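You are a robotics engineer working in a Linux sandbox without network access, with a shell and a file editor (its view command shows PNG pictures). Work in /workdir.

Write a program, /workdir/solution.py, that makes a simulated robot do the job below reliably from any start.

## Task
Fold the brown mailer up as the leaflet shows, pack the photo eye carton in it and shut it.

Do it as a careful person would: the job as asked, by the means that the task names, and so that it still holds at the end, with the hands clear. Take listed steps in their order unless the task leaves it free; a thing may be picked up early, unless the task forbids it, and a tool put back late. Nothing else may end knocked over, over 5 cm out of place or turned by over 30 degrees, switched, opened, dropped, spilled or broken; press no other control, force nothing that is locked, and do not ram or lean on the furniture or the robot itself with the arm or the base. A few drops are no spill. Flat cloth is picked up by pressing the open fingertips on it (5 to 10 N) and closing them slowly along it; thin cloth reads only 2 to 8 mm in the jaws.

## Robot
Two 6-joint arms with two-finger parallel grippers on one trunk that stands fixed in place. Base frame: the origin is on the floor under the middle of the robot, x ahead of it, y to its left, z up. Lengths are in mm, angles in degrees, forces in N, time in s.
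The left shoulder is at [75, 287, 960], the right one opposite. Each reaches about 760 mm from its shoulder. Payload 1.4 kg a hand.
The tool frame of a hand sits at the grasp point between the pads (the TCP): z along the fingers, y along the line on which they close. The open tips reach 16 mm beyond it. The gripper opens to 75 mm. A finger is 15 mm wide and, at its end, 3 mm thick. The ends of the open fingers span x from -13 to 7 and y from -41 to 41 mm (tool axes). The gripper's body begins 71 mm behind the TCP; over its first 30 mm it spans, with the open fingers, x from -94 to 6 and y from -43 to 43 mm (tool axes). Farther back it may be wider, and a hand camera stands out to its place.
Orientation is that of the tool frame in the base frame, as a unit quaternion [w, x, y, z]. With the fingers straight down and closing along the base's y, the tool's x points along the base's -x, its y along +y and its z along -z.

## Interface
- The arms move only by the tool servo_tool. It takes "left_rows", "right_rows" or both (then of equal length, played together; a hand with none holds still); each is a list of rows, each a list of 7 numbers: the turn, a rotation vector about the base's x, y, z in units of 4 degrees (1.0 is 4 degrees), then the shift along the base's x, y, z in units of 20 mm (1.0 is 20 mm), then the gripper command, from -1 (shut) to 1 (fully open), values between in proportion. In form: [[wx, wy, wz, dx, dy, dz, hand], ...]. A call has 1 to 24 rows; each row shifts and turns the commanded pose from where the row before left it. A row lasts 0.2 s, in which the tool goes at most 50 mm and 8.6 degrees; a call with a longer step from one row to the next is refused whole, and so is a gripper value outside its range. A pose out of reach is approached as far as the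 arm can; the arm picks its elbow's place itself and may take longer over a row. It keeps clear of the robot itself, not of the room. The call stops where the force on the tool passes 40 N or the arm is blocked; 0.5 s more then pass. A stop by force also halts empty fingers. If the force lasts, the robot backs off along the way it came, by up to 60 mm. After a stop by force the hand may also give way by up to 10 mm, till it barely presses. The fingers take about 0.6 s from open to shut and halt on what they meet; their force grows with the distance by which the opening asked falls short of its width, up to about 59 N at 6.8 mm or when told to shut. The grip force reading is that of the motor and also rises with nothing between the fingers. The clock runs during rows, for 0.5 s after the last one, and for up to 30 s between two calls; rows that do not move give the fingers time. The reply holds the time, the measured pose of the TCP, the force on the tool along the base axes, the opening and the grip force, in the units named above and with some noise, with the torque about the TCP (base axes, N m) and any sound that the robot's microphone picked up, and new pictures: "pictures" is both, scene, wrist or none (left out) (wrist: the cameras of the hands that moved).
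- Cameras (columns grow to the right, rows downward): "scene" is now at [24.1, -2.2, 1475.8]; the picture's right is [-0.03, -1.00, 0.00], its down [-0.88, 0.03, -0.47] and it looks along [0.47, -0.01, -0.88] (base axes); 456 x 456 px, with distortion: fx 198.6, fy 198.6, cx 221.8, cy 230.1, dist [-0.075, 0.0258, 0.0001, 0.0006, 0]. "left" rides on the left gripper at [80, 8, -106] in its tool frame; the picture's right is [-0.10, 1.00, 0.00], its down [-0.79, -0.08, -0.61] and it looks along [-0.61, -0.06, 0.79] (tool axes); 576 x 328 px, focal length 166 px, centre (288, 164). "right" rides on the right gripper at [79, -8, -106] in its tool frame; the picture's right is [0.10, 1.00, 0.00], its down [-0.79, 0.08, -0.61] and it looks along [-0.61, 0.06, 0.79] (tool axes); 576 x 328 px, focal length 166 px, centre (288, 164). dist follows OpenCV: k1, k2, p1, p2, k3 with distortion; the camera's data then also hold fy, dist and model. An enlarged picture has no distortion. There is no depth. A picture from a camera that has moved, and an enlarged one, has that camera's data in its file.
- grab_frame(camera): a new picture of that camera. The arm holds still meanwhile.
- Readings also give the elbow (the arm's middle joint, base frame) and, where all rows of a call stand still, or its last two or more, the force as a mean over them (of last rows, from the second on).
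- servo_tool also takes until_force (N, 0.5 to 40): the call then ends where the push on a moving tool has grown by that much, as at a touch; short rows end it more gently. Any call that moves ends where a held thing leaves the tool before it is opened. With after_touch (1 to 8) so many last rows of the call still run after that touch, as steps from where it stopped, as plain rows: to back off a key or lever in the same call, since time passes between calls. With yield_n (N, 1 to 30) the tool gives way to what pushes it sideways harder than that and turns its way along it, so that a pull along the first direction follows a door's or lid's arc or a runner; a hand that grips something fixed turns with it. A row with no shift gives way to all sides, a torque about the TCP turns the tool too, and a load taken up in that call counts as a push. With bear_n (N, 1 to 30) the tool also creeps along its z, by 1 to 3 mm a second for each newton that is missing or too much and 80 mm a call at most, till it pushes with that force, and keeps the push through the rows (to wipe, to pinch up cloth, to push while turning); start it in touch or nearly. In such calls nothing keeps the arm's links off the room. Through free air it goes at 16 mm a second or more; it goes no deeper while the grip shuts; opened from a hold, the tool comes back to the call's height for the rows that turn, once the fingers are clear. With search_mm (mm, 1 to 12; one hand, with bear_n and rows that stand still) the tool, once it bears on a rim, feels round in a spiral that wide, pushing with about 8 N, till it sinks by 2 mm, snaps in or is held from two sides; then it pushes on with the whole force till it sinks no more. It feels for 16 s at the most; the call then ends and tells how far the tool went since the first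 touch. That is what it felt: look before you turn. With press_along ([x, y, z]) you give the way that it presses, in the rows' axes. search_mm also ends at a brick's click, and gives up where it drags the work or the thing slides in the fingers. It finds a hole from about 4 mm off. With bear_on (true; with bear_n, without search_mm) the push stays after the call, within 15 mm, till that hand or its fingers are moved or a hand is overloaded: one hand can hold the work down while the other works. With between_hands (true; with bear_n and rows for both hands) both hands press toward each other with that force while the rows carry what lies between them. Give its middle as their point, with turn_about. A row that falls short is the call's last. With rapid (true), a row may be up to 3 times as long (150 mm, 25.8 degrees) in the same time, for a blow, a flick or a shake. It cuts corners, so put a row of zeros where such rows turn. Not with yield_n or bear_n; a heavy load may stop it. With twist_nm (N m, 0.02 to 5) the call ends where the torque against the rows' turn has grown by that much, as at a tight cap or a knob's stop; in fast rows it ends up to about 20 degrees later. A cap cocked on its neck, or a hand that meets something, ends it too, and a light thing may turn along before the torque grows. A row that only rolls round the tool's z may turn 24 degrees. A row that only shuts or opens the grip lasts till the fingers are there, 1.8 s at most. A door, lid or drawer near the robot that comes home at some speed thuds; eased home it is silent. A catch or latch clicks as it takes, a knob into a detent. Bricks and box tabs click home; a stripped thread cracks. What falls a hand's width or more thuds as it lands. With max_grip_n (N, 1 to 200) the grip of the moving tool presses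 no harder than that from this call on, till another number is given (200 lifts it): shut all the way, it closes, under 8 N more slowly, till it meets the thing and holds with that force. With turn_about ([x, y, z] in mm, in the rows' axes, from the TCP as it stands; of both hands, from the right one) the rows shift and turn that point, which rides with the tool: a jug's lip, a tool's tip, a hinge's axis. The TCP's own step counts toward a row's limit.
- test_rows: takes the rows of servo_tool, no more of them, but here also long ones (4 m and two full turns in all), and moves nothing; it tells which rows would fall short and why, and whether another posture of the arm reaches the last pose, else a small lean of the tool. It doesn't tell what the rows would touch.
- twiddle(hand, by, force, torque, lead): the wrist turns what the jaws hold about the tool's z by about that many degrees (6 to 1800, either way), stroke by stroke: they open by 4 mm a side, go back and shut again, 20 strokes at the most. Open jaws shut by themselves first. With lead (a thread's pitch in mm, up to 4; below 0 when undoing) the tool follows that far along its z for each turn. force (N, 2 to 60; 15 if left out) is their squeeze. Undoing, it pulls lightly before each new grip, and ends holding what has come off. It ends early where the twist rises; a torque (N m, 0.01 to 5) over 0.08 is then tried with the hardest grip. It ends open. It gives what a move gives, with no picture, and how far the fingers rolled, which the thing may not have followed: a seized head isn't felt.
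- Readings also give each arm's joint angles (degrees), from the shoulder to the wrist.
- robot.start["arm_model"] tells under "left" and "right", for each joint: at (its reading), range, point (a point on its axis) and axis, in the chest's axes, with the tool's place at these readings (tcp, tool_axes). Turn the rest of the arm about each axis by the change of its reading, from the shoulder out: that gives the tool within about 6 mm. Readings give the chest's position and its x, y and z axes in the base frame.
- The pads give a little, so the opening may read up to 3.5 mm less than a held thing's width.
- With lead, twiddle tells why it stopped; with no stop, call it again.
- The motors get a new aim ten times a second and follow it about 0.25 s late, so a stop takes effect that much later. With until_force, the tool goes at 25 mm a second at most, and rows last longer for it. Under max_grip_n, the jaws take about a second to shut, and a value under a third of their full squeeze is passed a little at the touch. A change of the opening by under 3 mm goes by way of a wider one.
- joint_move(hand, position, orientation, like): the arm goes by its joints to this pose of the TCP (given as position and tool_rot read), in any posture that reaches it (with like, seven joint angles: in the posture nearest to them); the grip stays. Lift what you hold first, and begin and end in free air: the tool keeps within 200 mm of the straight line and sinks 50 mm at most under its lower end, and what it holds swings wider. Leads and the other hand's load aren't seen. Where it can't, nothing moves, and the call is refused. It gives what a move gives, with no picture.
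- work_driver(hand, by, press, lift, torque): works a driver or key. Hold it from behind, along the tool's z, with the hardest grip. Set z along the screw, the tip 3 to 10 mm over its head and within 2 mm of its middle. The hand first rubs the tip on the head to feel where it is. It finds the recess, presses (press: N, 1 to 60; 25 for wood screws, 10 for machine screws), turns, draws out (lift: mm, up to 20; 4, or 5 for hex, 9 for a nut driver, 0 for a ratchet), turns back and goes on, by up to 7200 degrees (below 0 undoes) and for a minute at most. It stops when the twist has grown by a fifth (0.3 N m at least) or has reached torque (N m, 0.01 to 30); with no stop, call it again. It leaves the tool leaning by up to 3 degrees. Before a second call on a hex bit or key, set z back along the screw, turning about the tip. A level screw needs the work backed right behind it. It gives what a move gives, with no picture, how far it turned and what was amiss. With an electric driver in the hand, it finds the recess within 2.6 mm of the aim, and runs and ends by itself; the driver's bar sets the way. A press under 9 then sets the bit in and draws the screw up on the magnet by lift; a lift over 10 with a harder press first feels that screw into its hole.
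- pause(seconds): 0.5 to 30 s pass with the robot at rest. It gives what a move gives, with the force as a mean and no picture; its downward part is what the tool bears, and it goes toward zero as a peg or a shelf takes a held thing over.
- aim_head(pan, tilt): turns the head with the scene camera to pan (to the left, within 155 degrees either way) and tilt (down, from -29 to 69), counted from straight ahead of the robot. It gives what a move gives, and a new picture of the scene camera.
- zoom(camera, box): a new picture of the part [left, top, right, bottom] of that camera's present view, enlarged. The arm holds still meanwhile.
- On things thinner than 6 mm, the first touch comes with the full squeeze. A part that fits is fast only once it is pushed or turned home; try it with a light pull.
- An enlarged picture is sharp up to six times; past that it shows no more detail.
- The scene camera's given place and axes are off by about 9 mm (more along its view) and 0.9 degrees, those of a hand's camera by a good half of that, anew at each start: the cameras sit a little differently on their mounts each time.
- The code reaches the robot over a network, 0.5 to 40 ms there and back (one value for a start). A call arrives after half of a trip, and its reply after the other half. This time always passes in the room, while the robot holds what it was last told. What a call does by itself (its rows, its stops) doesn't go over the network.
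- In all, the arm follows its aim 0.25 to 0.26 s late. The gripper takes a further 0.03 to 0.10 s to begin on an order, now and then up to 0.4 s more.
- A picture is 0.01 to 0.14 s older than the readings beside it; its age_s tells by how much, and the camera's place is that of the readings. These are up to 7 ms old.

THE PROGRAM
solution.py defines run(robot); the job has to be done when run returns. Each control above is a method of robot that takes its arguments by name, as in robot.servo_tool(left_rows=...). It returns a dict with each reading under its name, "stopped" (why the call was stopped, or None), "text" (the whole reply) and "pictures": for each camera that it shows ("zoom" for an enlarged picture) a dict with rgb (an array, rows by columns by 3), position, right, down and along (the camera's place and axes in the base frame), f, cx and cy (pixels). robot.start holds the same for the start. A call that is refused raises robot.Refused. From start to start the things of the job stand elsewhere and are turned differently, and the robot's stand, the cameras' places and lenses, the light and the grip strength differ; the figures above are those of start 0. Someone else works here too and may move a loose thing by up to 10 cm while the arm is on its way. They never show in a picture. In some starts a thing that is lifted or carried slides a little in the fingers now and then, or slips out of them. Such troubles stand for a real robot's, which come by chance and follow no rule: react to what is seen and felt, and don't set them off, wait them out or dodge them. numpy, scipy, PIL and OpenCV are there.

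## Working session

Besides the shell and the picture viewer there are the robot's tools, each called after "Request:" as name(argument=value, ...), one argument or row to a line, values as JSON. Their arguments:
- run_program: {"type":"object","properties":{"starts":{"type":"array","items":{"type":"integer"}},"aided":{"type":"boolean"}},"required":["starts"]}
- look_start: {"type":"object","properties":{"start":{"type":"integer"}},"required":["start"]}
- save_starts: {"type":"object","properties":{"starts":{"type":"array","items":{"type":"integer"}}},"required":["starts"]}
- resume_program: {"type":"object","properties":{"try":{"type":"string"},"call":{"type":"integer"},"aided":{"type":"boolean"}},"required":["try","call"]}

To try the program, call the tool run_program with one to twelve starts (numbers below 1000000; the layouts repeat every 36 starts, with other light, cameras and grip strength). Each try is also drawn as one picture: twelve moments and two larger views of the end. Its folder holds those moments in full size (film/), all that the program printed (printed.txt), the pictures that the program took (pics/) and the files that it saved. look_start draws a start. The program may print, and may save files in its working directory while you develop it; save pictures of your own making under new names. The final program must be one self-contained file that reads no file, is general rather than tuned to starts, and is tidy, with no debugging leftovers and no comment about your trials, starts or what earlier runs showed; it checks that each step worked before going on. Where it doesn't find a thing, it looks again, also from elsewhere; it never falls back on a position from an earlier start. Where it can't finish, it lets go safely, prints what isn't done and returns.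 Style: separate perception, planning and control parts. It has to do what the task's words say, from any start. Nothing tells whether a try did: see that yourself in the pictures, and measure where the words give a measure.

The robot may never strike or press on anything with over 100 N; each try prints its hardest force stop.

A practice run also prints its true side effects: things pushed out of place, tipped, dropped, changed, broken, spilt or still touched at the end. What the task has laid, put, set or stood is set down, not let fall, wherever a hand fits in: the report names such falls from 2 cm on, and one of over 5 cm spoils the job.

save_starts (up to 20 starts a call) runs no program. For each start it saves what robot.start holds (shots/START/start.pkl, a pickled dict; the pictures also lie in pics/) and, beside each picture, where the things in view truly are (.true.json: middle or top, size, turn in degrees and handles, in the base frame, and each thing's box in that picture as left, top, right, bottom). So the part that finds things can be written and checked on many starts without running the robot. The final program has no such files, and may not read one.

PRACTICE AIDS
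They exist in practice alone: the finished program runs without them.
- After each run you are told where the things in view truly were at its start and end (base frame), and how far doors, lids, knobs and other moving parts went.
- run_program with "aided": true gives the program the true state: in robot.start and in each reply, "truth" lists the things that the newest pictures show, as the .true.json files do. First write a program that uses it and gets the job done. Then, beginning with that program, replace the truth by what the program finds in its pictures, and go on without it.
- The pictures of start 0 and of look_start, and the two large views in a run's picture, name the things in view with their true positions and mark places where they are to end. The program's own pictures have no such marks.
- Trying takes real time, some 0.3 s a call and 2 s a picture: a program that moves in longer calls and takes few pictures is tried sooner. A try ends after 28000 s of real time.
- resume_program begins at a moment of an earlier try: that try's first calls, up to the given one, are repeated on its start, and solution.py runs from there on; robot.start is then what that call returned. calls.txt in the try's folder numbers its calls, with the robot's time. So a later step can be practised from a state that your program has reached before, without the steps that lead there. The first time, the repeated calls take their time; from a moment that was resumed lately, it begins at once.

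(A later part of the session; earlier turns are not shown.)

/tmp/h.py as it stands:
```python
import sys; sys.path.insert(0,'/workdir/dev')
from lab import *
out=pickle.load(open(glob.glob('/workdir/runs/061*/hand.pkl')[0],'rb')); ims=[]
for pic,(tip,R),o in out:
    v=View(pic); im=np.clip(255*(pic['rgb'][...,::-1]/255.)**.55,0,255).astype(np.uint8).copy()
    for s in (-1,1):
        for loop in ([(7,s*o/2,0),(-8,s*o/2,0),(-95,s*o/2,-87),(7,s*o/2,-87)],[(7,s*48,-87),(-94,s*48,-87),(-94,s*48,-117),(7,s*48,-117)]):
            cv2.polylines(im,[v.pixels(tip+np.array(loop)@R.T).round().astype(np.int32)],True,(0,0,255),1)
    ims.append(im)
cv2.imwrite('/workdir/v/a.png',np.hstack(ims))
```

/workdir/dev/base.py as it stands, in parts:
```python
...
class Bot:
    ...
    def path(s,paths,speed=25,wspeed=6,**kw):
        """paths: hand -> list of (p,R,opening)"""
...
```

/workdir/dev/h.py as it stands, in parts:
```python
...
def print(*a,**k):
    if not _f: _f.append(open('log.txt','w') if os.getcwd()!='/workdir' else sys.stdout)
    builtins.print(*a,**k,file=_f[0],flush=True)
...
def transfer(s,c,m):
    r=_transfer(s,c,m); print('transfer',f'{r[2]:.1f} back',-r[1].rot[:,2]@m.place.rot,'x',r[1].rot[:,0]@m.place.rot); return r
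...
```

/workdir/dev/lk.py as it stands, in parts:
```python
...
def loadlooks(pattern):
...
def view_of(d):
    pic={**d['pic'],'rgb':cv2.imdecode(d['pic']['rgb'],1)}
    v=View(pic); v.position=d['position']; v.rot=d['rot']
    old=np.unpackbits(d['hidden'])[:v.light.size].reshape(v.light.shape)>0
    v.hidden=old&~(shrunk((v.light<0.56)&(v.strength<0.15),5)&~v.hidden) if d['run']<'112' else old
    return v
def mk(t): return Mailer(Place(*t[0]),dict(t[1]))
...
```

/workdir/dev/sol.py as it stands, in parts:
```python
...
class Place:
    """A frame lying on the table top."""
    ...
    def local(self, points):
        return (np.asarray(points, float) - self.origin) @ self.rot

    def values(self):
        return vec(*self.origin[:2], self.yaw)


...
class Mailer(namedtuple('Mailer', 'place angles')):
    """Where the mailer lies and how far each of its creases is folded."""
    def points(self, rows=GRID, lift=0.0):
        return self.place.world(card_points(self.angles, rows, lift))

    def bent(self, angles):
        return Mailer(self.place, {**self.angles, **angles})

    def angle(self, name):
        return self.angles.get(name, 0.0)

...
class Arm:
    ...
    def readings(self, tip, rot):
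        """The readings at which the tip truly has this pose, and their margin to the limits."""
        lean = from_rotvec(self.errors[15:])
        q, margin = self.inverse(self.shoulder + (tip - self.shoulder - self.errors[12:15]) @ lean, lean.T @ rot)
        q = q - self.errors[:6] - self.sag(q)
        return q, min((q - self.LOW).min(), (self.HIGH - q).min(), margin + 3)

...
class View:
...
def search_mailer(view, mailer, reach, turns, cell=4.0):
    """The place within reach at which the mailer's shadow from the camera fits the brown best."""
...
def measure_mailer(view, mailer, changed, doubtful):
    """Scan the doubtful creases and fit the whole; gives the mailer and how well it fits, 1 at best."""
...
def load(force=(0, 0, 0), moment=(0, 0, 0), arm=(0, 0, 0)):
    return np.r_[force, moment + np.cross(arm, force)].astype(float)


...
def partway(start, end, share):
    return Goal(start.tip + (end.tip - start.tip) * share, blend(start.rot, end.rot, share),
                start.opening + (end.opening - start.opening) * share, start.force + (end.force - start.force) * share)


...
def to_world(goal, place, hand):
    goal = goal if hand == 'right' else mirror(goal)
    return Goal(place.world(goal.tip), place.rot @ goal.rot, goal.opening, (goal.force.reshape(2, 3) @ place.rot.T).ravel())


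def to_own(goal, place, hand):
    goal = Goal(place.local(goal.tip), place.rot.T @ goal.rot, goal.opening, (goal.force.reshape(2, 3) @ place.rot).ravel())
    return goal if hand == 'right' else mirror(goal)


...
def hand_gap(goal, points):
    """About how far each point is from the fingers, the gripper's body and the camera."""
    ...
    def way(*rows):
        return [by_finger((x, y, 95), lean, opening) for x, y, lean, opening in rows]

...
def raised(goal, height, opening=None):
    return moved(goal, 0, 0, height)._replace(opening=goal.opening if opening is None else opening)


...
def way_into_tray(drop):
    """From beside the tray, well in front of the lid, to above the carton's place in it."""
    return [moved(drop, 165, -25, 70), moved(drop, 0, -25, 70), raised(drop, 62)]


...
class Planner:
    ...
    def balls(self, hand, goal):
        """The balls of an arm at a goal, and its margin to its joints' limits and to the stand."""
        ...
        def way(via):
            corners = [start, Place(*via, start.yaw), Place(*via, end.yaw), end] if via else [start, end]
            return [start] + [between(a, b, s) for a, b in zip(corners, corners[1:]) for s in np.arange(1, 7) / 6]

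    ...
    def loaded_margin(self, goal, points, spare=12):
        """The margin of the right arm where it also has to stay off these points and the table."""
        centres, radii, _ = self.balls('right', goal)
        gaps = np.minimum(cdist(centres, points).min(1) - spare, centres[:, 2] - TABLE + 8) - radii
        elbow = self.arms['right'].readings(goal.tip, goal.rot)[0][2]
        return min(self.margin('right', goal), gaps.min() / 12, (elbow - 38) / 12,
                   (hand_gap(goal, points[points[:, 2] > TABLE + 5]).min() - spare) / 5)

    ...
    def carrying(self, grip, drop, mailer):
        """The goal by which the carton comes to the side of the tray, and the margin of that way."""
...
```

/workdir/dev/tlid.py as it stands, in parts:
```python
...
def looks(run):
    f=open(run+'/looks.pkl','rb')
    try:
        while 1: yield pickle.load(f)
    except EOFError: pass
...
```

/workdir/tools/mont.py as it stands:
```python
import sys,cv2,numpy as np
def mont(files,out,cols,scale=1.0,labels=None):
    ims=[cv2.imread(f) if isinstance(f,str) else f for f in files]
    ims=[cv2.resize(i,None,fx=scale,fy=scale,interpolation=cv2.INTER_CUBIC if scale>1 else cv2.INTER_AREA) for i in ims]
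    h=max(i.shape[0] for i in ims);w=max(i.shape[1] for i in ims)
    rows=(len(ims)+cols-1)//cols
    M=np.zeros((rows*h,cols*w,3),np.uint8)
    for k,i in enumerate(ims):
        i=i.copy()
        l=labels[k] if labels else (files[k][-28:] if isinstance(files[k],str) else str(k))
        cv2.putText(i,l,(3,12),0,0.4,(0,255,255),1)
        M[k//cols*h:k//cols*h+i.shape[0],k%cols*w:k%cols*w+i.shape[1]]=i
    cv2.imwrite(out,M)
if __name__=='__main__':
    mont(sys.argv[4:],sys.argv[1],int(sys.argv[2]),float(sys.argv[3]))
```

```bash
cd /workdir && ls runs/136_start57/*.pkl && cat > dev/tpack.py <<'EOF'
import sys; sys.path.insert(0,'/workdir/dev')
from h import *
run,n,c='136_start57',302,(540,-125,108)
j=pickle.load(open(f'/workdir/runs/{run}/state{n}.pkl','rb'))[0]
L=[]
f=open(f'/workdir/runs/{run}/looks.pkl','rb')
try:
    while 1: L.append(pickle.load(f))
except EOFError: pass
e=[l for l in L if l['step']=='pack'][3]['est']; m=Mailer(Place(*e[0]),e[1]); P=j.planner
carton=j.carton._replace(place=Place(*c))
grip,drop,mg=P.transfer(carton,m); via,room=P.carrying(grip,drop,m)
print(run,m.place.values(),'grip',m.place.local(grip.tip),'x',grip.rot[:,0]@m.place.rot,'via',m.place.local(via.tip),mg,room)
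own=to_own(drop,m.place,'right'); way=[raised(grip,35),via]+[to_world(g,m.place,'right') for g in way_into_tray(own)]
card=m.points()
for a,b in zip(way,way[1:]):
    for s in (0.25,0.5,0.75,1):
        g=partway(a,b,s); c_,r_,mm=P.balls('right',g); q,lim=P.arms['right'].readings(g.tip,g.rot)
        print('  ',m.place.local(g.tip).round(),'q',q.round(),f'lim{lim:.0f} m{mm:.1f} ball{(cdist(c_,card).min(1)-r_).min():.0f} hand{hand_gap(g,card).min():.0f} load{P.loaded_margin(g,card):.1f}')
EOF
python3 dev/tpack.py
```

```text
runs/136_start57/looks.pkl
runs/136_start57/state0.pkl
runs/136_start57/state138.pkl
runs/136_start57/state155.pkl
runs/136_start57/state195.pkl
runs/136_start57/state223.pkl
runs/136_start57/state245.pkl
runs/136_start57/state279.pkl
runs/136_start57/state302.pkl
runs/136_start57/state50.pkl
runs/136_start57/state6.pkl
runs/136_start57/state61.pkl
runs/136_start57/state635.pkl
transfer 0.8 back [ 0.  -0.2  1. ] x [ 1. -0. -0.]
136_start57 [387.4  47.  -89. ] grip [174.6 149.6   8. ] x [-1.  -0.3  0. ] via [282.  141.3  55.6] 0.8 -0.5798198551578594
   [201. 148.  46.] q [15. 69. 39. 70. 92. 48.] lim12 m1.0 ball11 hand10 load-0.4
   [228. 145.  49.] q [16. 66. 45. 65. 94.  8.] lim16 m1.4 ball84 hand49 load0.5
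   [255. 143.  52.] q [ 16.  56.  63.  53.  94. -32.] lim35 m2.9 ball86 hand63 load2.1
   [282. 141.  56.] q [ 14.  46.  83.  42.  91. -75.] lim43 m3.6 ball69 hand38 load3.6
   [256. 100.  63.] q [ 19.  39.  94.  38.  92. -70.] lim48 m4.0 ball34 hand29 load1.8
   [230.  59.  71.] q [ 25.  33. 102.  36.  92. -65.] lim52 m4.3 ball15 hand15 load0.3
   [203.  18.  78.] q [ 31.  27. 108.  36.  93. -58.] lim52 m4.4 ball13 hand12 load-0.1
   [177. -24.  86.] q [ 39.  23. 113.  36.  94. -51.] lim52 m4.3 ball49 hand41 load3.1
   [136. -24.  86.] q [ 44.  28. 105.  39.  95. -46.] lim49 m4.1 ball46 hand41 load2.8
   [ 94. -24.  86.] q [ 48.  34.  96.  43.  95. -42.] lim45 m3.7 ball37 hand26 load2.0
   [ 53. -24.  86.] q [ 52.  40.  85.  48.  95. -38.] lim40 m3.3 ball45 hand26 load2.7
   [ 12. -24.  86.] q [ 55.  48.  71.  55.  96. -35.] lim33 m2.8 ball45 hand26 load2.7
   [ 12. -17.  84.] q [ 54.  49.  70.  55.  96. -35.] lim33 m2.8 ball39 hand23 load2.1
   [ 12. -11.  82.] q [ 53.  50.  68.  55.  96. -36.] lim33 m2.7 ball33 hand23 load1.7
   [12. -5. 80.] q [ 53.  51.  67.  56.  96. -37.] lim32 m2.7 ball26 hand22 load1.2
   [12.  1. 78.] q [ 52.  52.  65.  56.  96. -37.] lim32 m2.7 ball20 hand16 load0.7
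```

```bash
cd /workdir && sed -n '/== .* fold_flap/,$p' runs/136_start58/log.txt | cut -c1-170 | head -90
```

```text
== #429 fold_flap t884
#444 look fold_flap 0.91 err[-0.6  0.9]0.1 mv[ 2. -1.]0 B88/88 lid3/3 flap54/54
== #444 shut_lid t922
SABOTAGE
 #450 r [ 13.   32.5 182.5] e [ 1.  -1.  -1.8] 1d o74.8 g0 f5 
 #455 r [ 12.8  30.8 134.4] e [ 0.8 -0.6  0.1] 0d o74.8 g0 f3 
 #459 r [ 11.3  10.8 135.7] e [-0.7  4.5  2.1] 1d o74.7 g1 f7 F=88 B=88 lid=9 flap=54 Lw=89 Rw=94 dM[ 0.8 -0.9]-0
 #462 r [ 10.9  -1.6 133.1] e [-1.1  5.   2.7] 1d o74.7 g1 f7 F=88 B=89 lid=17 flap=54 Lw=89 Rw=94 dM[ 0.8 -0.9]-0
 #466 r [ 10.5 -23.3 123.6] e [-1.5  1.1  2. ] 1d o74.7 g1 f7 F=88 B=92 lid=30 flap=54 Lw=89 Rw=94 dM[ 0.8 -0.9]-0
 #471 r [ 12.9 -34.3 111.8] e [ 0.9  2.3 -0.8] 1d o74.9 g2 f6 F=88 B=92 lid=44 flap=54 Lw=89 Rw=94 dM[ 0.8 -1.2]-0
 #475 r [ 12.9 -38.5 108.9] e [0.9 6.2 4.6] 2d o75.0 g2 f8 F=88 B=92 lid=47 flap=52 Lw=89 Rw=94 dM[ 1.1 -1.2]-0
 #480 r [  8.7 -14.2 114.4] e [-3.3 24.9 10.9] 6d o65.0 g17 f14 F=88 B=91 lid=26 flap=66 Lw=89 Rw=94 dM[ 0.1 -3.5]-2
 #487 r [  9.  -15.4 109.8] e [-3.  20.3 12.2] 4d o58.2 g8 f7 F=88 B=91 lid=25 flap=54 Lw=89 Rw=94 dM[ -0.8 -11.5]-5
 #498 r [  8.8 -26.9  89.8] e [-3.2  1.4  2.4] 1d o57.6 g5 f7 F=88 lid=42 flap=50 Lw=89 Rw=94 B=127 dM[ -0.8 -11.4]-5
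 #510 r [  8.4 -31.8  67. ] e [-3.6  2.4  4.8] 1d o57.6 g4 f6 F=88 lid=59 flap=48 Lw=89 Rw=94 B=140 dM[ -0.8 -11.8]-5
 #514 r [  9.  -35.   72.6] e [-3.   5.8  4.8] 2d o70.2 g1 f3 F=88 lid=53 flap=48 Lw=89 Rw=94 B=136 dM[ -0.8 -11.8]-5
 #519 r [  9.1 -39.7  79.2] e [-2.9 11.3  7.4] 3d o74.9 g6 f10 F=88 lid=51 flap=47 Lw=89 Rw=94 B=134 dM[ -0.7 -12.2]-5
 #526 r [  8.  -23.5  93.7] e [-4.  21.8 15.4] 7d o69.4 g8 f11 F=88 B=91 lid=30 flap=62 Lw=89 Rw=94 dM[ -1.  -14.5]-5
Trouble in the step "shut the lid": the card does not give way.
#540 look attempt -1.32 -1.35 -1.31 err[-0.5 14.6]5.4 mv[ -1. -15.]-5 F88/?
Trouble in the step "shut the lid": the mailer does not look as it should.
#546 look attempt -1.32 -1.50 -1.30 err[-0.5 14.6]5.4 mv[ -1. -15.]-5 F88/?
Trouble in the step "shut the lid": the mailer does not look as it should.
#552 look attempt -1.31 -1.50 -1.31 err[-0.5 14.6]5.4 mv[ -1. -15.]-5 F88/?
Trouble in the step "shut the lid": the mailer does not look as it should.
GAVE UP shut the lid Lo=90 Ro=90 F=88 B=91 lid=31 flap=57 Lw=89 Rw=94 LF=90 LB=90 RB=90 Rt=84 Ri=95 RF=90 Lt=83 Li=96
track 27.0 raise_back:l32
calls 552 real 1036s cpu 96s sim 888s
```

```bash
cd /workdir && ls runs/136_start58/pics | tail -32 | tr '\n' ' '; cat dev/mont.py; sed -n '/== .* pack/,/== .* fold_flap/p' runs/136_start58/log.txt | cut -c1-170
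```

```text
585_zoom.json 585_zoom.png 586_zoom.json 586_zoom.png 587_zoom.json 587_zoom.png 588_zoom.json 588_zoom.png 589_zoom.json 589_zoom.png 590_zoom.json 590_zoom.png 591_zoom.json 591_zoom.png 592_zoom.json 592_zoom.png 593_zoom.json 593_zoom.png 594_zoom.json 594_zoom.png 595_zoom.json 595_zoom.png 596_zoom.json 596_zoom.png 597_zoom.json 597_zoom.png 598_zoom.json 598_zoom.png 599_zoom.json 599_zoom.png 600_zoom.json 600_zoom.png import sys, cv2, numpy as np, glob
run=sys.argv[1]; size=400
ims=[]
for n in sys.argv[2:]:
    f=glob.glob(f'/workdir/runs/{run}/pics/{int(n):03d}_*.png')[0]
    im=cv2.imread(f); s=size/max(im.shape[:2]); im=cv2.resize(im,None,fx=s,fy=s,interpolation=cv2.INTER_AREA)
    c=np.zeros((size,size,3),np.uint8); c[:im.shape[0],:im.shape[1]]=im
    cv2.putText(c,n,(5,20),0,0.7,(0,255,255),2); ims.append(c)
cols=min(4,len(ims))
while len(ims)%cols: ims.append(np.zeros((size,size,3),np.uint8))
cv2.imwrite('/workdir/v/a.png',np.vstack([np.hstack(ims[i:i+cols]) for i in range(0,len(ims),cols)]))
== #298 pack t670
#302 look bring 0.83 err[-0.5  1.1]0.2 mv[0. 2.]-1 F88/89
#306 look pack 0.93 err[-0.1  1. ]0.0 mv[-1. -1.]-0 
#307 carton carton_is_packed [600. -71. 112.] 26 0.6 err[0.2 1.8]2 z13 tilt0
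#308 carton find_carton [601. -71. 110.] 26 -0.6 err[-0.7  0.5]0 z13 tilt0
transfer -3.2 back [-0.  -0.1  1. ] x [-1.  0. -0.]
transfer 0.5 back [ 0.3 -0.1  0.9] x [ 1.   0.  -0.3]
transfer 0.8 back [ 0.2 -0.2  1. ] x [ 1.   0.  -0.2]
#311 carton carton_offset [601. -71. 110.] 26 0.4 err[-0.7  0.5]0 z13 tilt0
#319 carton find_carton [ 519. -110.  112.] 26 1.7 err[1.4 1.8]2 z13 tilt0
#320 look reach_carton 0.89 err[-0.1  1.1]0.0 mv[ 0. -1.]-0 
#321 carton find_carton [ 519. -110.  112.] 26 -0.4 err[1.4 1.8]2 z13 tilt0
transfer 0.6 back [ 0.4 -0.1  0.9] x [ 0.9  0.  -0.4]
#324 carton carton_offset [ 519. -110.  112.] 26 1.4 err[1.4 1.8]2 z13 tilt0
#333 look pack 0.95 err[-0.6  0.9]0.2 mv[ 1. -1.]-0 
#344 look pack 0.93 err[-0.6  0.9]0.1 mv[ 0. -1.]-0 
#345 carton carton_is_packed [377.  50.  87.] 26 0.3 err[ 0.  -1.2]-1 z16 tilt0
== #345 fold_wing_l t731
#346 look lean_on 0.92 err[-0.7  1.1]0.2 mv[ 1. -1.]-0 
#356 look lean_on 0.93 err[-0.4  1.2]0.0 mv[ 0. -1.]-0 
#357 look fold_wing 0.92 err[-0.5  1.1]0.1 mv[ 0. -1.]-0 Lw-0/?
#367 look fold_wing 0.94 err[-0.7  0.9]0.1 mv[ 0. -0.]-1 lid-1/-1 Lw48/?
#377 look fold_wing 0.93 err[-0.5  0.9]0.4 mv[-1.  2.]-2 lid4/2 Lw60/?
#387 look fold_wing 0.93 err[-0.9  0.9]0.2 mv[ 1. -0.]-1 lid0/-1 Lw91/90
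== #387 fold_wing_r t814
#391 look lean_on 0.92 err[-0.6  0.8]0.2 mv[ 0. -1.]-0 
#400 look lean_on 0.92 err[-0.6  0.7]0.3 mv[ 1. -1.]-0 
#401 look fold_wing 0.91 err[-0.6  0.8]0.3 mv[ 1. -1.]-0 Rw0/?
#413 look fold_wing 0.91 err[-0.7  0.8]0.2 mv[ 1. -1.]-0 lid-1/-1 Rw48/?
#429 look fold_wing 0.88 err[-0.8  1. ]0.1 mv[ 1. -1.]0 lid-1/-1 Rw99/94
== #429 fold_flap t884
```

```bash
cd /workdir && ls runs/136_start58/pics | grep png | sed -n '1,400p' | awk -F_ '$1>490' | tr '\n' ' '; grep -n "^47[0-9]\|^48[0-9]" runs/136_start58/calls.txt | cut -c1-100 | head -22
```

```text
507_zoom.png 510_zoom.png 514_zoom.png 519_zoom.png 523_zoom.png 528_zoom.png 535_zoom.png 546_zoom.png 558_zoom.png 562_zoom.png 568_zoom.png 575_zoom.png 583_zoom.png 584_zoom.png 585_zoom.png 586_zoom.png 587_zoom.png 588_zoom.png 589_zoom.png 590_zoom.png 591_zoom.png 592_zoom.png 593_zoom.png 594_zoom.png 595_zoom.png 596_zoom.png 597_zoom.png 598_zoom.png 599_zoom.png 600_zoom.png 470:470 830.7 s servo_tool
471:471 831.4 s servo_tool
472:472 831.4 s zoom
473:473 832.2 s servo_tool
474:474 832.9 s servo_tool
475:475 833.6 s servo_tool
476:476 833.7 s zoom
477:477 835.2 s servo_tool
478:478 836.1 s servo_tool
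479:479 837.1 s servo_tool
480:480 838.7 s servo_tool
481:481 838.7 s zoom
482:482 839.8 s servo_tool
483:483 840.7 s servo_tool
484:484 841.8 s servo_tool
485:485 842.7 s servo_tool
486:486 843.7 s servo_tool
487:487 844.6 s servo_tool
488:488 844.6 s zoom
489:489 845.4 s servo_tool
```

```bash
cd /workdir && sed -i 's/size=400/size=int(__import__("os").environ.get("SZ",400))/' dev/mont.py && SZ=500 python3 dev/mont.py 136_start58 514 519 523 528 535 558 583 585
```

```text
(no output)
```

View /workdir/v/a.png

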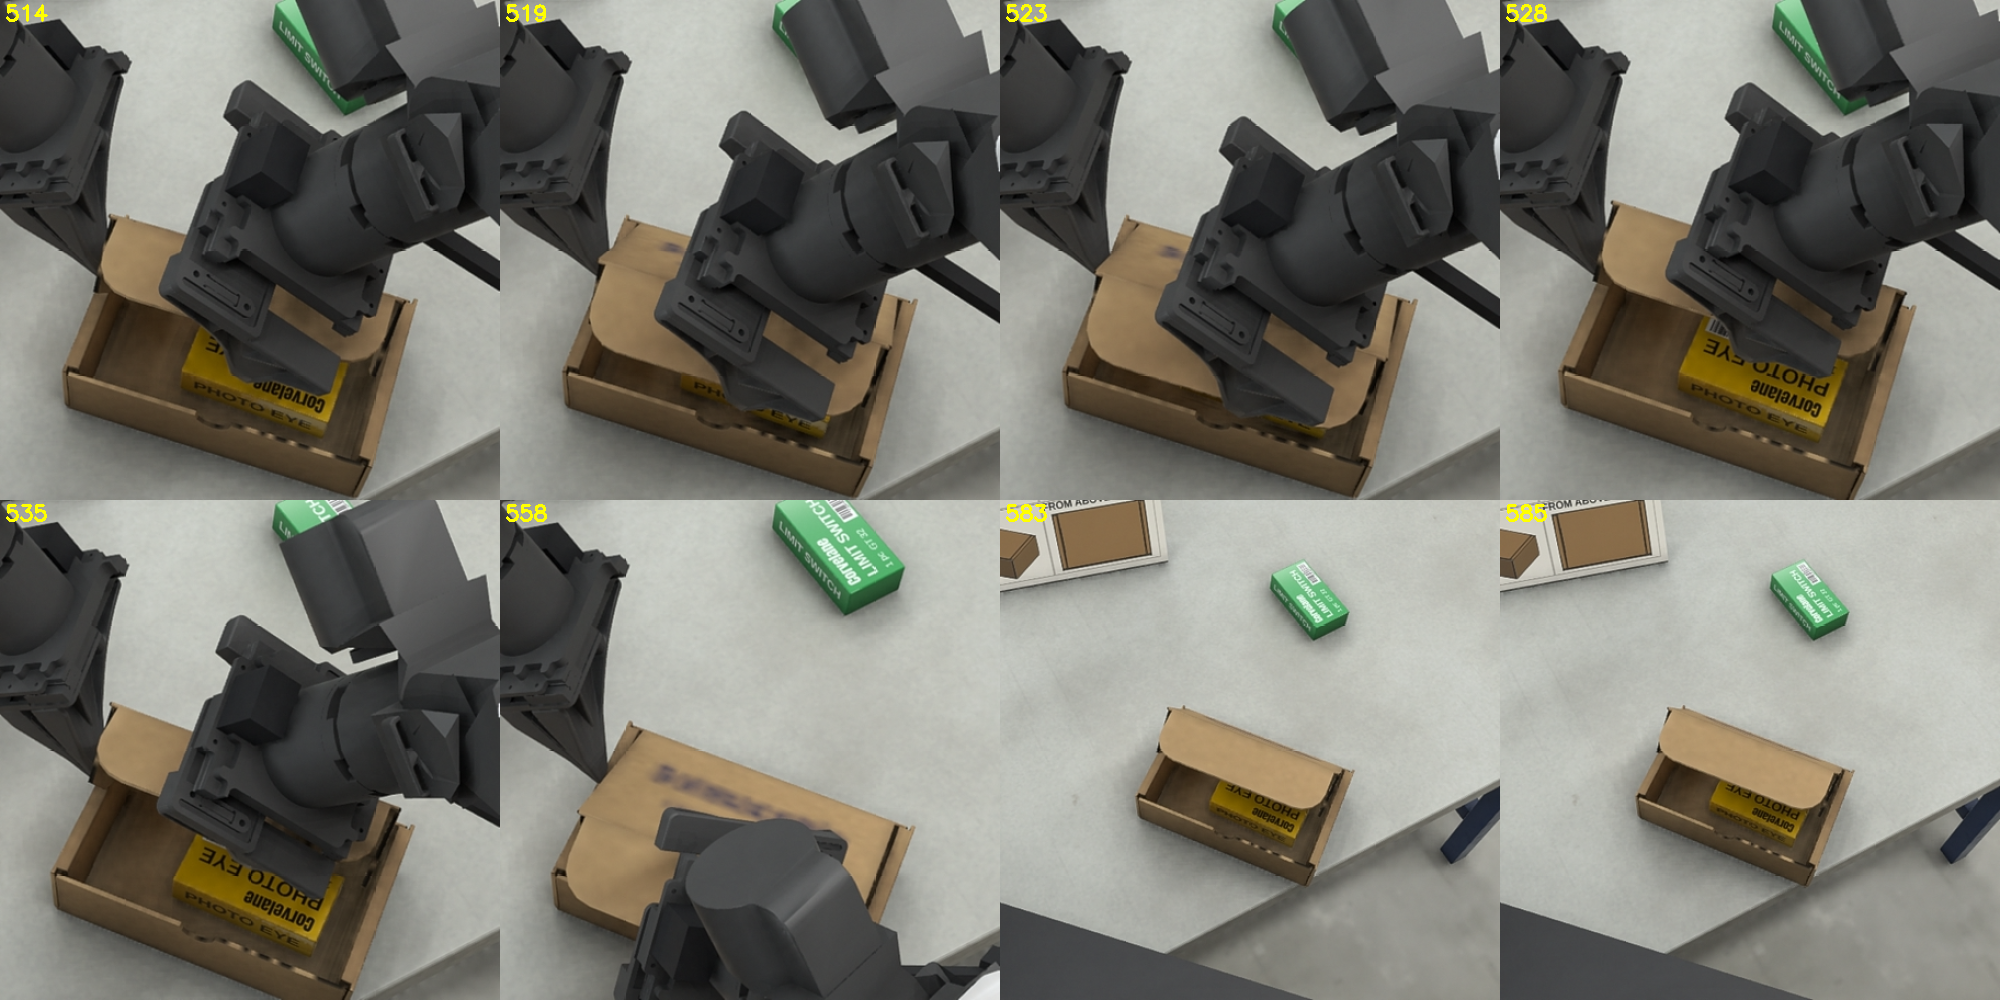

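```bash
cd /workdir && SZ=330 python3 dev/mont.py 136_start58 584 586 587 588 && sed -n 1,260p src/d_see.py
```

```text
# -------------------------------------------------------------------------------- perception

class View:
    """A picture together with the best known pose of its camera."""

    def __init__(self, picture):
        self.rgb = picture['rgb']
        self.position = np.array(picture['position'], float)
        self.rot = axes(picture['along'], np.array(picture['right'], float))
        self.focal = vec(picture['f'], picture.get('fy') or picture['f'])
        self.centre = vec(picture['cx'], picture['cy']) - 0.5
        self.dist = picture.get('dist')
        self.colours()

    def colours(self):
        """Balance the colours on the grey of the table, then mark card, cartons and gripper."""
        smooth = cv2.GaussianBlur(self.rgb.astype(np.float32), (0, 0), 0.7)
        light = smooth.mean(2)
        warmth = (smooth[..., 0] + 8) / (smooth[..., 2] + 8)
        bright = (light > 0.6 * np.percentile(light, 97)) & (smooth[..., 1] < 1.35 * smooth[..., 0])
        coolest = np.percentile(warmth[bright], 8)
        grey = np.median(smooth[bright & (warmth < 1.12 * coolest) & (warmth > 0.95 * coolest)], 0)
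        tint = smooth / grey
        red, green, blue = tint.transpose(2, 0, 1)
        self.light, self.chroma = tint.mean(2), red - blue
        self.strength = self.chroma / (red + 0.05)
        hue = (green - blue) / np.maximum(self.chroma, 1e-3)
        self.yellow = shrunk((self.strength > 0.42) & (hue > 0.68) & (hue < 1.15), 2)
        pale = shrunk((self.strength > 0.1) & (hue > 0.62) & (self.light > 0.85), 2)
        self.glaring_yellow = ndimage.binary_propagation(self.yellow, mask=self.yellow | pale)
        self.green = shrunk((green - red > 0.18 * green) & (green > blue) & (self.light > 0.2), 2)
        self.brown = ((self.strength > 0.15) & (self.strength < 0.72) & (hue > 0.25) & (hue < 0.95)
                      & (self.light > 0.12) & ~grown(self.yellow, 5))
        dark = (self.light < 0.56) & (self.strength < 0.15)
        self.hidden = shrunk(dark, 5) & grown(shrunk(dark & (self.light < 0.34), 4) | shrunk(dark, 25), 25)

    def hide(self, centres, radii):
        """Mark what lies behind these balls as hidden."""
        mask = self.hidden.astype(np.uint8)
        for pixel, depth, radius in zip(self.pixels(centres), self.depth(centres), radii):
            cv2.circle(mask, tuple(map(int, pixel)), int(self.focal[0] * radius / max(depth, 50)), 1, -1)
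        self.hidden = (mask > 0) & ~shrunk(self.brown, 5)

    def nudge(self, change):
        self.position = self.position + change[:3]
        self.rot = from_rotvec(change[3:]) @ self.rot

    def depth(self, points):
        return (points - self.position) @ self.rot[:, 2]

    def pixels(self, points, change=None):
        position, rot = self.position, self.rot
        if change is not None:
            position, rot = position + change[:3], from_rotvec(change[3:]) @ rot
        seen = (np.asarray(points, float) - position) @ rot
        flat = seen[..., :2] / np.maximum(seen[..., 2:], 1.0)
        if self.dist is not None:
            r2 = np.minimum((flat**2).sum(-1, keepdims=True), 4.0)
            flat = flat * (1 + self.dist[0] * r2 + self.dist[1] * r2**2)
        return self.centre + self.focal * flat

    def cast(self, points, height=TABLE):
        """Where the lines of sight through these points reach this height."""
        rays = points - self.position
        return self.position + rays * (height - self.position[2]) / rays[..., 2:]

    def ground(self, pixels, height=TABLE):
        flat = (pixels - self.centre) / self.focal
        return self.cast(self.position + np.c_[flat, np.ones(len(flat))] @ self.rot.T, height)

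    def inside(self, pixels, border=3):
        return ((pixels >= border) & (pixels < vec(*self.light.shape[::-1]) - 1 - border)).all(-1)


def shrunk(mask, size):
    """The mask without its specks and hairs."""
    return cv2.morphologyEx(mask.astype(np.uint8), cv2.MORPH_OPEN, np.ones((size, size), np.uint8)) > 0


def grown(mask, size):
    return cv2.dilate(mask.astype(np.uint8), cv2.getStructuringElement(cv2.MORPH_ELLIPSE, (size, size))) > 0


def sample(image, pixels):
    grid = np.asarray(pixels, np.float32).reshape(len(pixels), -1, 2)
    values = cv2.remap(image.astype(np.float32), grid, None, cv2.INTER_LINEAR, borderMode=cv2.BORDER_REPLICATE)
    return values.reshape(pixels.shape[:-1])


def painted(shape, polygons):
    mask = np.zeros(shape, np.uint8)
    for polygon in polygons:
        cv2.fillPoly(mask, [np.round(16 * np.clip(polygon, -9e3, 9e3)).astype(np.int32)], 1, shift=4)
    return mask > 0


def peak(response, steps, reach):
    """Offset and height of the best response in each row, favouring the near ones."""
    best = np.argmax(response * (1 - 0.5 * (steps / reach) ** 2), 1).clip(1, len(steps) - 2)
    before, at, after = (response[np.arange(len(best)), best + k] for k in (-1, 0, 1))
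    fine = np.clip(0.5 * (before - after) / np.minimum(before - 2 * at + after, -1e-6), -1, 1)
    return steps[best] + (steps[1] - steps[0]) * fine, at


def robust_step(misfit, values, centre, spread, scale, share):
    """One reweighted Gauss-Newton step; gives the new values and their information matrix."""
    residual = misfit(values)
    slope = np.array([(misfit(values + 0.01 * e) - residual) / 0.01 for e in np.eye(len(values))]).T
    weight = share / (1 + (residual / scale) ** 2) ** 2 / scale**2
    information = slope.T @ (weight[:, None] * slope) + np.diag(spread**-2.0)
    pull = slope.T @ (weight * residual) + (values - centre) / spread**2
    return values - np.linalg.solve(information, pull), information


def lines_across(pixels, normals, reach):
    steps = np.arange(-reach - 1, reach + 1.01, 0.5)
    return steps[2:-2], pixels[:, None] + steps[:, None] * normals[:, None]


def card_ends(view, pixels, normals, reach):
    """How far along each normal the card ends, and whether it is seen to end at all."""
    steps, line = lines_across(pixels, normals, reach)
    chroma = sample(view.chroma, line)
    drop, line = chroma[:, :-4] - chroma[:, 4:], line[:, 2:-2]
    drop[sample(view.hidden | view.brown, line + 3 * normals[:, None]) > 0.1] = 0
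    drop[sample(view.brown, line - 2 * normals[:, None]) < 0.5] = 0
    offset, height = peak(drop, steps, reach)
    return offset, view.inside(pixels) & (height > 0.04) & (sample(view.hidden, pixels) < 0.5)


def shade_ends(view, pixels, normals, reach):
    """The same for the rim of a panel that is seen against more card."""
    steps, line = lines_across(pixels, normals, reach)
    shade = sample(np.log(view.light + 0.05), line)
    drop = shade[:, :-4] - shade[:, 4:]
    drop = np.maximum(drop, -0.5 * drop)
    drop[sample(grown(~grown(view.brown, 5) | view.yellow, 9), line[:, 2:-2]) > 0.1] = 0
    offset, height = peak(np.minimum(drop, 0.3 + 0.05 * drop), steps, reach)
    return offset, height > 0.1


def locate_camera(view, place, spread):
    """Correct a view's pose by the outline of the flat blank; gives the change and its covariance."""
    rim = RIM[RIM[:, 5] < 0]
    points = place.world(np.c_[rim[:, 1:3], np.full(len(rim), 2 * HALF)])
    outward = np.c_[rim[:, 3:5], np.zeros(len(rim))] @ place.rot.T
    change = np.zeros(6)
    for reach in (30, 24, 16, 10, 6, 4, 2.5, 2, 2)[0 if spread[3] > 2 else 4:]:
        pixels = view.pixels(points, change)
        along = unit(view.pixels(points + 0.5 * np.cross(EZ, outward), change) - pixels)
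        normals = view.pixels(points + 0.5 * outward, change) - pixels
        normals = unit(normals - along * (normals * along).sum(1, keepdims=True))
        offset, found = card_ends(view, pixels, normals, reach)
        found &= view.depth(points) > 30
        if found.sum() < 40:
            return None

        def misfit(values):
            return ((view.pixels(points, values) - pixels) * normals).sum(1)[found] - offset[found]

        for _ in range(3):
            change, information = robust_step(misfit, change, 0, spread, reach / 4, 0.25 if reach < 5 else 0.05)
    if (np.abs(misfit(change)) < 0.7).sum() < 110:
        return None
    view.nudge(change)
    return change, np.linalg.inv(information)


def card_faces(mailer):
    """The outlines of both faces of all panels, in the base frame."""
    poses = panel_poses(mailer.angles)
    return [mailer.place.world(np.c_[panel.outline, np.full(len(panel.outline), lift)] @ poses[name][0].T
                               + poses[name][1]) for name, panel in PANELS.items() for lift in (-HALF, HALF)]


def search_mailer(view, mailer, reach, turns, cell=4.0):
    """The place within reach at which the mailer's shadow from the camera fits the brown best."""
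    half, wide = 72, 72 + int(reach / cell)
    steps = np.arange(-wide, wide + 1) * cell
    chart = np.stack([*np.meshgrid(steps, steps), np.zeros((len(steps),) * 2)], -1) + mailer.place.origin
    pixels = view.pixels(chart)
    brown = sample(view.brown, pixels) * view.inside(pixels)
    plain = sample(~(view.brown | view.hidden | grown(view.yellow, 15)), pixels) * view.inside(pixels)
    best = -np.inf, mailer.place
    for yaw in mailer.place.yaw + turns:
        trial = mailer._replace(place=Place(*mailer.place.origin[:2], yaw))
        shadow = painted((2 * half + 1,) * 2, [(view.cast(face) - trial.place.origin)[:, :2] / cell + half
                                               for face in card_faces(trial)])
        score = cv2.matchTemplate((brown - plain).astype(np.float32), shadow.astype(np.float32), cv2.TM_CCORR)
        _, top, _, (column, row) = cv2.minMaxLoc(score)
        if top > best[0]:
            best = top, Place(*chart[row + half, column + half, :2], yaw)
    return mailer._replace(place=best[1])


def card_edges(view, mailer, rim=RIM):
    """The rim of each panel as the camera sees it: rows of RIM, their lifts, pixels and normals."""
    middle = view.pixels(mailer.points(rim))
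    along = unit(view.pixels(mailer.points(rim[:, :3] + rim[:, [5, 4, 3]] * vec(0, -0.5, 0.5))) - middle)
    normals = along[:, ::-1] * vec(1, -1)
    outward = view.pixels(mailer.points(rim[:, :3] + rim[:, [5, 3, 4]] * vec(0, 1, 1))) - middle
    normals *= np.where((outward * normals).sum(1) < 0, -1, 1)[:, None]
    lifts = np.where(((view.pixels(mailer.points(rim, HALF)) - middle) * normals).sum(1) < 0, -HALF, HALF)
    pixels = view.pixels(mailer.points(rim, lifts))
    seen = view.inside(pixels) & (sample(view.hidden, pixels) < 0.5)
    return rim[seen], lifts[seen], pixels[seen], normals[seen]


def silhouette(view, mailer):
    return painted(view.light.shape, [view.pixels(face) for face in card_faces(mailer)])


def fit_mailer(view, mailer, spreads):
    """Refine the place and the named angles by the edges; gives the mailer and the share of its outline that fits."""
    names = list(spreads)
    start = np.r_[mailer.place.values(), [mailer.angles.get(name, 0) for name in names]]
    values, spread = start, vec(8, 8, 5, *spreads.values())

    def posed(values):
        return Mailer(Place(*values[:3]), {**mailer.angles, **dict(zip(names, values[3:]))})

    for reach in (36, 26, 18, 12, 7, 4, 2.5):
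        trial = posed(values)
        rows, lifts, pixels, normals = card_edges(view, trial)
        if len(rows) < 20:
            return mailer, 0.0
        outer = sample(silhouette(view, trial), pixels + 1.8 * normals) < 0.3
        inner = ~outer & (rows[:, 5] < 0) & unshaded(view, trial, trial.points(rows, lifts))
        (offset, found), (inner_offset, inner_found) = (ends(view, pixels, normals, reach) for ends in (card_ends, shade_ends))
        offset, found = np.where(outer, offset, inner_offset), outer & found | inner & inner_found

        def misfit(values):
            shift = view.pixels(posed(values).points(rows[found], lifts[found])) - pixels[found]
            return (shift * normals[found]).sum(1) - offset[found]

        for _ in range(2):
            values, _ = robust_step(misfit, values, start, spread, reach / 3, np.where(outer, 0.15, 0.05)[found])
    return posed(values), (np.abs(misfit(values)) < 1.5)[outer[found]].sum() / max(outer.sum(), 30)


def unshaded(view, mailer, points):
    """Which of these points no panel hides from the camera."""
    eye, points, seen = mailer.place.local(view.position), mailer.place.local(points), np.ones(len(points), bool)
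    for index, (rot, shift) in enumerate(panel_poses(mailer.angles).values()):
        start, ends = (eye - shift) @ rot, (points - shift) @ rot
        share = start[2] / (start[2] - ends[:, 2] + 1e-9)
        cells = np.clip(start[:2] + share[:, None] * (ends - start)[:, :2] + 280, 0, 559).astype(int)
        seen &= (share < 0) | (share > 0.998) | (PANEL_CHART[cells[:, 1], cells[:, 0]] != index)
    return seen


PANEL_CHART = sum((index + 1) * ndimage.binary_erosion(painted((560, 560), [np.array(panel.outline) + 280]))
                  for index, panel in enumerate(PANELS.values())) - 1


def card_evidence(view):
    """1 where card is seen, -1 where there is plainly none."""
    return view.brown * 1.0 - ~(view.brown | view.hidden | grown(view.yellow, 15))
```

View /workdir/v/a.png

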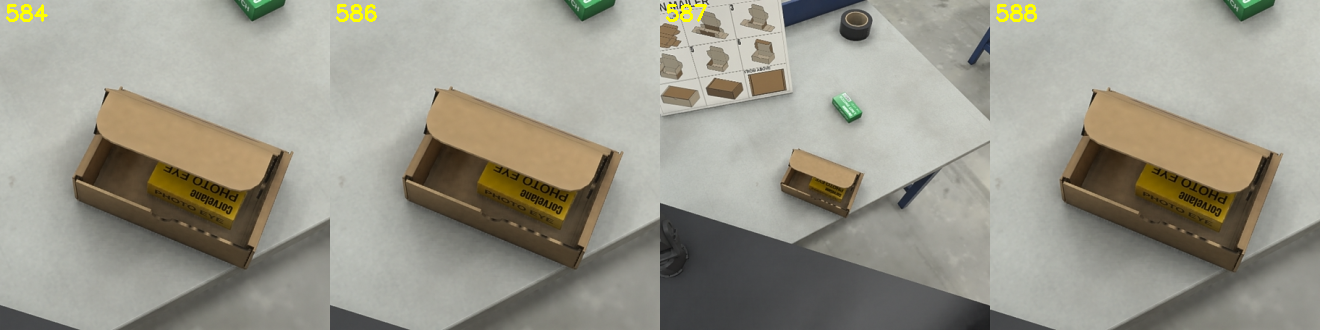

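```bash
cd /workdir && sed -n 260,320p src/d_see.py; cat dev/tlid3.py; cat dev/lk.py
```

```text
    return view.brown * 1.0 - ~(view.brown | view.hidden | grown(view.yellow, 15))


def scan_crease(view, mailer, name):
    """The mailer with one crease at the angle at which the outline and the shading of the card fit best."""
    evidence, shade = card_evidence(view), np.log(cv2.GaussianBlur(view.light, (0, 0), 1.2) + 0.05)
    moving = [index for index, other in enumerate(NAMES) if hangs_on(other, name)]

    def merit(trial):
        rows, lifts, pixels, normals = card_edges(view, trial, RIM[np.isin(RIM[:, 0], moving)])
        area = evidence[silhouette(view, trial)].sum()
        if len(rows) == 0:
            return area
        seen = unshaded(view, trial, trial.points(rows, lifts))
        step = np.abs(sample(shade, pixels + 2.5 * normals) - sample(shade, pixels - 2.5 * normals))
        return area + 24 * (np.minimum(step / 0.15, 1) - 0.45)[seen].sum()

    return max((mailer.bent({name: angle}) for angle in np.arange(*CREASE_SCAN[name.split()[-1]], 5.0)), key=merit)


CREASE_SCAN = {'ear': (-60, 115), 'outer': (0, 100), 'inner': (-25, 110), 'wing': (0, 130), 'flap': (-10, 110),
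               'lid': (-30, 95), 'back': (0, 105), 'front': (0, 105)}


def measure_mailer(view, mailer, changed, doubtful):
    """Scan the doubtful creases and fit the whole; gives the mailer and how well it fits, 1 at best."""
    spreads = {name: 8.0 if name in (*changed, *doubtful) else 2.5
               for name in ('back', 'lid', 'front', *mailer.angles, *doubtful)}
    for again in (False, True):
        scanned = mailer
        for name in doubtful:
            scanned = scan_crease(view, scanned, name)
        if again and all(abs(scanned.angle(name) - mailer.angle(name)) < 5 for name in doubtful):
            break
        mailer, share = fit_mailer(view, scanned, spreads)
    cover = silhouette(view, mailer)
    wrong = shrunk(card_evidence(view) * np.where(cover, -1, 1) > 0, 5) & grown(cover, 45)
    return mailer, share - 4 * wrong.sum() / max(cover.sum(), 1)


def lid_is_down(view, mailer):
    """A shut lid is evenly lit up to its front corners; past an open one the dark inside shows there."""
    spots = [(x, y, 56) for x in np.linspace(-78, 78, 53) for y in np.linspace(-48, -35, 6)]
    light = sample(view.light, view.pixels(mailer.place.world(spots)))
    return light.min() > 0.6 * np.median(light)


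def table_chart(view, middle, normal, across, along):
    """Points of the table in rows across a normal, and their pixels."""
    points = middle + across[:, None, None] * normal + along[:, None] * np.cross(normal, EZ)
    return points, view.pixels(points)


def find_edge(view, place):
    """The table's near edge, where its bright top ends above its dark side."""
    covered = grown(view.brown | view.yellow | shrunk(view.hidden, 25), 7)
    middle, across, best = place.origin + vec(70, -70, 0), np.arange(-340.0, -40), (0, None)
    for angle in np.arange(15, 76, 0.5):
        normal = vec(cos(angle), sin(angle), 0)
        _, pixels = table_chart(view, middle, normal, across, np.arange(-260, 261, 4))
        light, clear = sample(view.light, pixels), (sample(covered, pixels) < 0.1) & view.inside(pixels)
import sys; sys.path.insert(0,'/workdir/dev')
from lk import *
for d in [l for p in ('12[6-9]_*','13*') for l in loadlooks(p) if l['who']=='shut_lid']:
    v=view_of(d); m=mk(d['est']); out=[]
    for X,Y in ((78,-48),(76,-47),(79,-50)):
        spots=np.array([(x,y,56) for x in np.linspace(-X,X,53) for y in np.linspace(Y,-35,6)])
        s=sample(v.light,v.pixels(m.place.world(spots))); out.append((np.percentile(s,1)/np.median(s),s.min()/np.median(s)))
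    print(d['run'],d['true'][1].get('lid'),round(m.angle('lid')),np.round(out,2).ravel().tolist())
"""offline access to saved looks"""
import sys,pickle,glob
sys.path.insert(0,'/workdir/dev')
import sol
from sol import *
from h import AB
def loadlooks(pattern):
    out=[]
    for f in sorted(glob.glob(f'/workdir/runs/{pattern}/looks.pkl')):
        with open(f,'rb') as fh:
            while True:
                try: d=pickle.load(fh)
                except EOFError: break
                d['run']=f.split('/')[-2]; out.append(d)
    return out
def view_of(d):
    pic={**d['pic'],'rgb':cv2.imdecode(d['pic']['rgb'],1)}
    v=View(pic); v.position=d['position']; v.rot=d['rot']
    old=np.unpackbits(d['hidden'])[:v.light.size].reshape(v.light.shape)>0
    v.hidden=old&~(shrunk((v.light<0.56)&(v.strength<0.15),5)&~v.hidden) if d['run']<'112' else old
    return v
def mk(t): return Mailer(Place(*t[0]),dict(t[1]))
def draw(v,m,img=None,col=(255,0,0),k=1):
    img=cv2.resize(v.rgb,None,fx=k,fy=k,interpolation=cv2.INTER_CUBIC) if img is None else img
    for face in card_faces(m)[::2]:
        cv2.polylines(img,[np.round(((v.pixels(face)+0.5)*k-0.5)*16).astype(np.int32)],True,col,1,cv2.LINE_AA,4)
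    return img
def save(imgs,path,cols=3):
    h=max(i.shape[0] for i in imgs); w=max(i.shape[1] for i in imgs)
    rows=(len(imgs)+cols-1)//cols; out=np.zeros((rows*h,cols*w,3),np.uint8)
    for n,i in enumerate(imgs): out[n//cols*h:n//cols*h+i.shape[0],n%cols*w:n%cols*w+i.shape[1]]=i
    cv2.imwrite(path,out[...,::-1])
```

```bash
cd /workdir && cat > dev/tlid4.py <<'EOF'
import sys; sys.path.insert(0,'/workdir/dev')
from lk import *
np.set_printoptions(precision=0,suppress=True)
L=[l for l in loadlooks('136_*') if l['step'] in('shut_lid','fold_flap') and l['who'] in('attempt','prepare_lid','fold_flap')]
seen=set()
for d in L:
    key=(d['run'],d['who'],round(d['true'][1].get('lid',-99)/10))
    if key in seen or d['run'][-2:] not in ('58','54','43'): continue
    seen.add(key)
    v=view_of(d); m=mk(d['start']); out=[]
    for lid in (3,52):
        for dbt in (['front','lid'],['lid','flap']):
            s=search_mailer(v,m.bent({'lid':lid,'flap':50,'back':90}),130,np.arange(-45,46,5))
            r,q=measure_mailer(v,s,(),dbt)
            out.append(f"{lid}{dbt[1][0]}: q{q:.2f} lid{r.angle('lid'):.0f} fl{r.angle('flap'):.0f} F{r.angle('front'):.0f} e{np.linalg.norm(r.place.values()-d['true'][0]):.0f}")
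    print(d['run'],d['who'],d['true'][1].get('lid'),d['true'][1].get('flap'),' | '.join(out),flush=True)
EOF
timeout 500 python3 dev/tlid4.py
```

```text
136_start43 fold_flap 2.7 58.5 3l: q0.77 lid5 fl51 F49 e18 | 3f: q0.85 lid-1 fl35 F85 e2 | 52l: q-0.11 lid88 fl50 F2 e95 | 52f: q0.11 lid88 fl20 F86 e95
136_start43 attempt None 49.8 3l: q-0.86 lid-10 fl50 F0 e88 | 3f: q-0.86 lid-11 fl89 F85 e89 | 52l: q0.87 lid50 fl50 F86 e2 | 52f: q0.77 lid50 fl43 F85 e2
136_start43 prepare_lid None 49.8 3l: q-0.85 lid-10 fl50 F75 e88 | 3f: q-0.89 lid-10 fl49 F86 e87 | 52l: q0.82 lid50 fl50 F95 e2 | 52f: q0.81 lid50 fl43 F86 e2
136_start43 prepare_lid -4.9 45.4 3l: q0.82 lid2 fl50 F59 e10 | 3f: q0.85 lid1 fl33 F85 e2 | 52l: q-0.05 lid87 fl50 F-0 e91 | 52f: q0.18 lid87 fl25 F85 e92
136_start43 fold_flap 5.5 56.6 3l: q0.83 lid5 fl52 F54 e15 | 3f: q0.94 lid-0 fl58 F85 e2 | 52l: q-0.03 lid87 fl50 F2 e92 | 52f: q0.17 lid89 fl20 F85 e91
136_start54 fold_flap 2.5 56.5 3l: q0.84 lid1 fl51 F89 e1 | 3f: q0.77 lid3 fl28 F89 e1 | 52l: q-0.17 lid44 fl50 F1 e74 | 52f: q0.09 lid88 fl15 F89 e75
136_start54 attempt 51.4 45.7 3l: q-1.04 lid-5 fl50 F0 e73 | 3f: q-1.06 lid-5 fl44 F88 e73 | 52l: q0.90 lid50 fl50 F88 e1 | 52f: q0.86 lid55 fl16 F88 e1
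136_start54 prepare_lid 51.4 45.7 3l: q-1.07 lid-5 fl50 F0 e73 | 3f: q-1.07 lid-5 fl44 F88 e73 | 52l: q0.85 lid50 fl50 F88 e1 | 52f: q0.86 lid50 fl66 F88 e1
136_start54 prepare_lid -5.0 44.6 3l: q0.79 lid-0 fl50 F65 e6 | 3f: q0.80 lid-1 fl33 F88 e1 | 52l: q-0.10 lid86 fl50 F-0 e82 | 52f: q0.14 lid89 fl15 F90 e84
136_start54 fold_flap 5.5 55.4 3l: q0.75 lid2 fl52 F61 e10 | 3f: q0.73 lid-0 fl35 F88 e2 | 52l: q-0.12 lid90 fl50 F0 e83 | 52f: q0.13 lid89 fl20 F90 e84
136_start58 fold_flap 2.6 54.5 3l: q0.90 lid2 fl50 F87 e1 | 3f: q0.89 lid4 fl30 F88 e1 | 52l: q-0.18 lid83 fl50 F-2 e80 | 52f: q0.13 lid89 fl15 F90 e82
136_start58 attempt None 57.2 3l: q-1.18 lid-10 fl50 F100 e82 | 3f: q-1.16 lid-9 fl41 F88 e82 | 52l: q0.97 lid31 fl51 F87 e1 | 52f: q0.96 lid30 fl55 F87 e1
```

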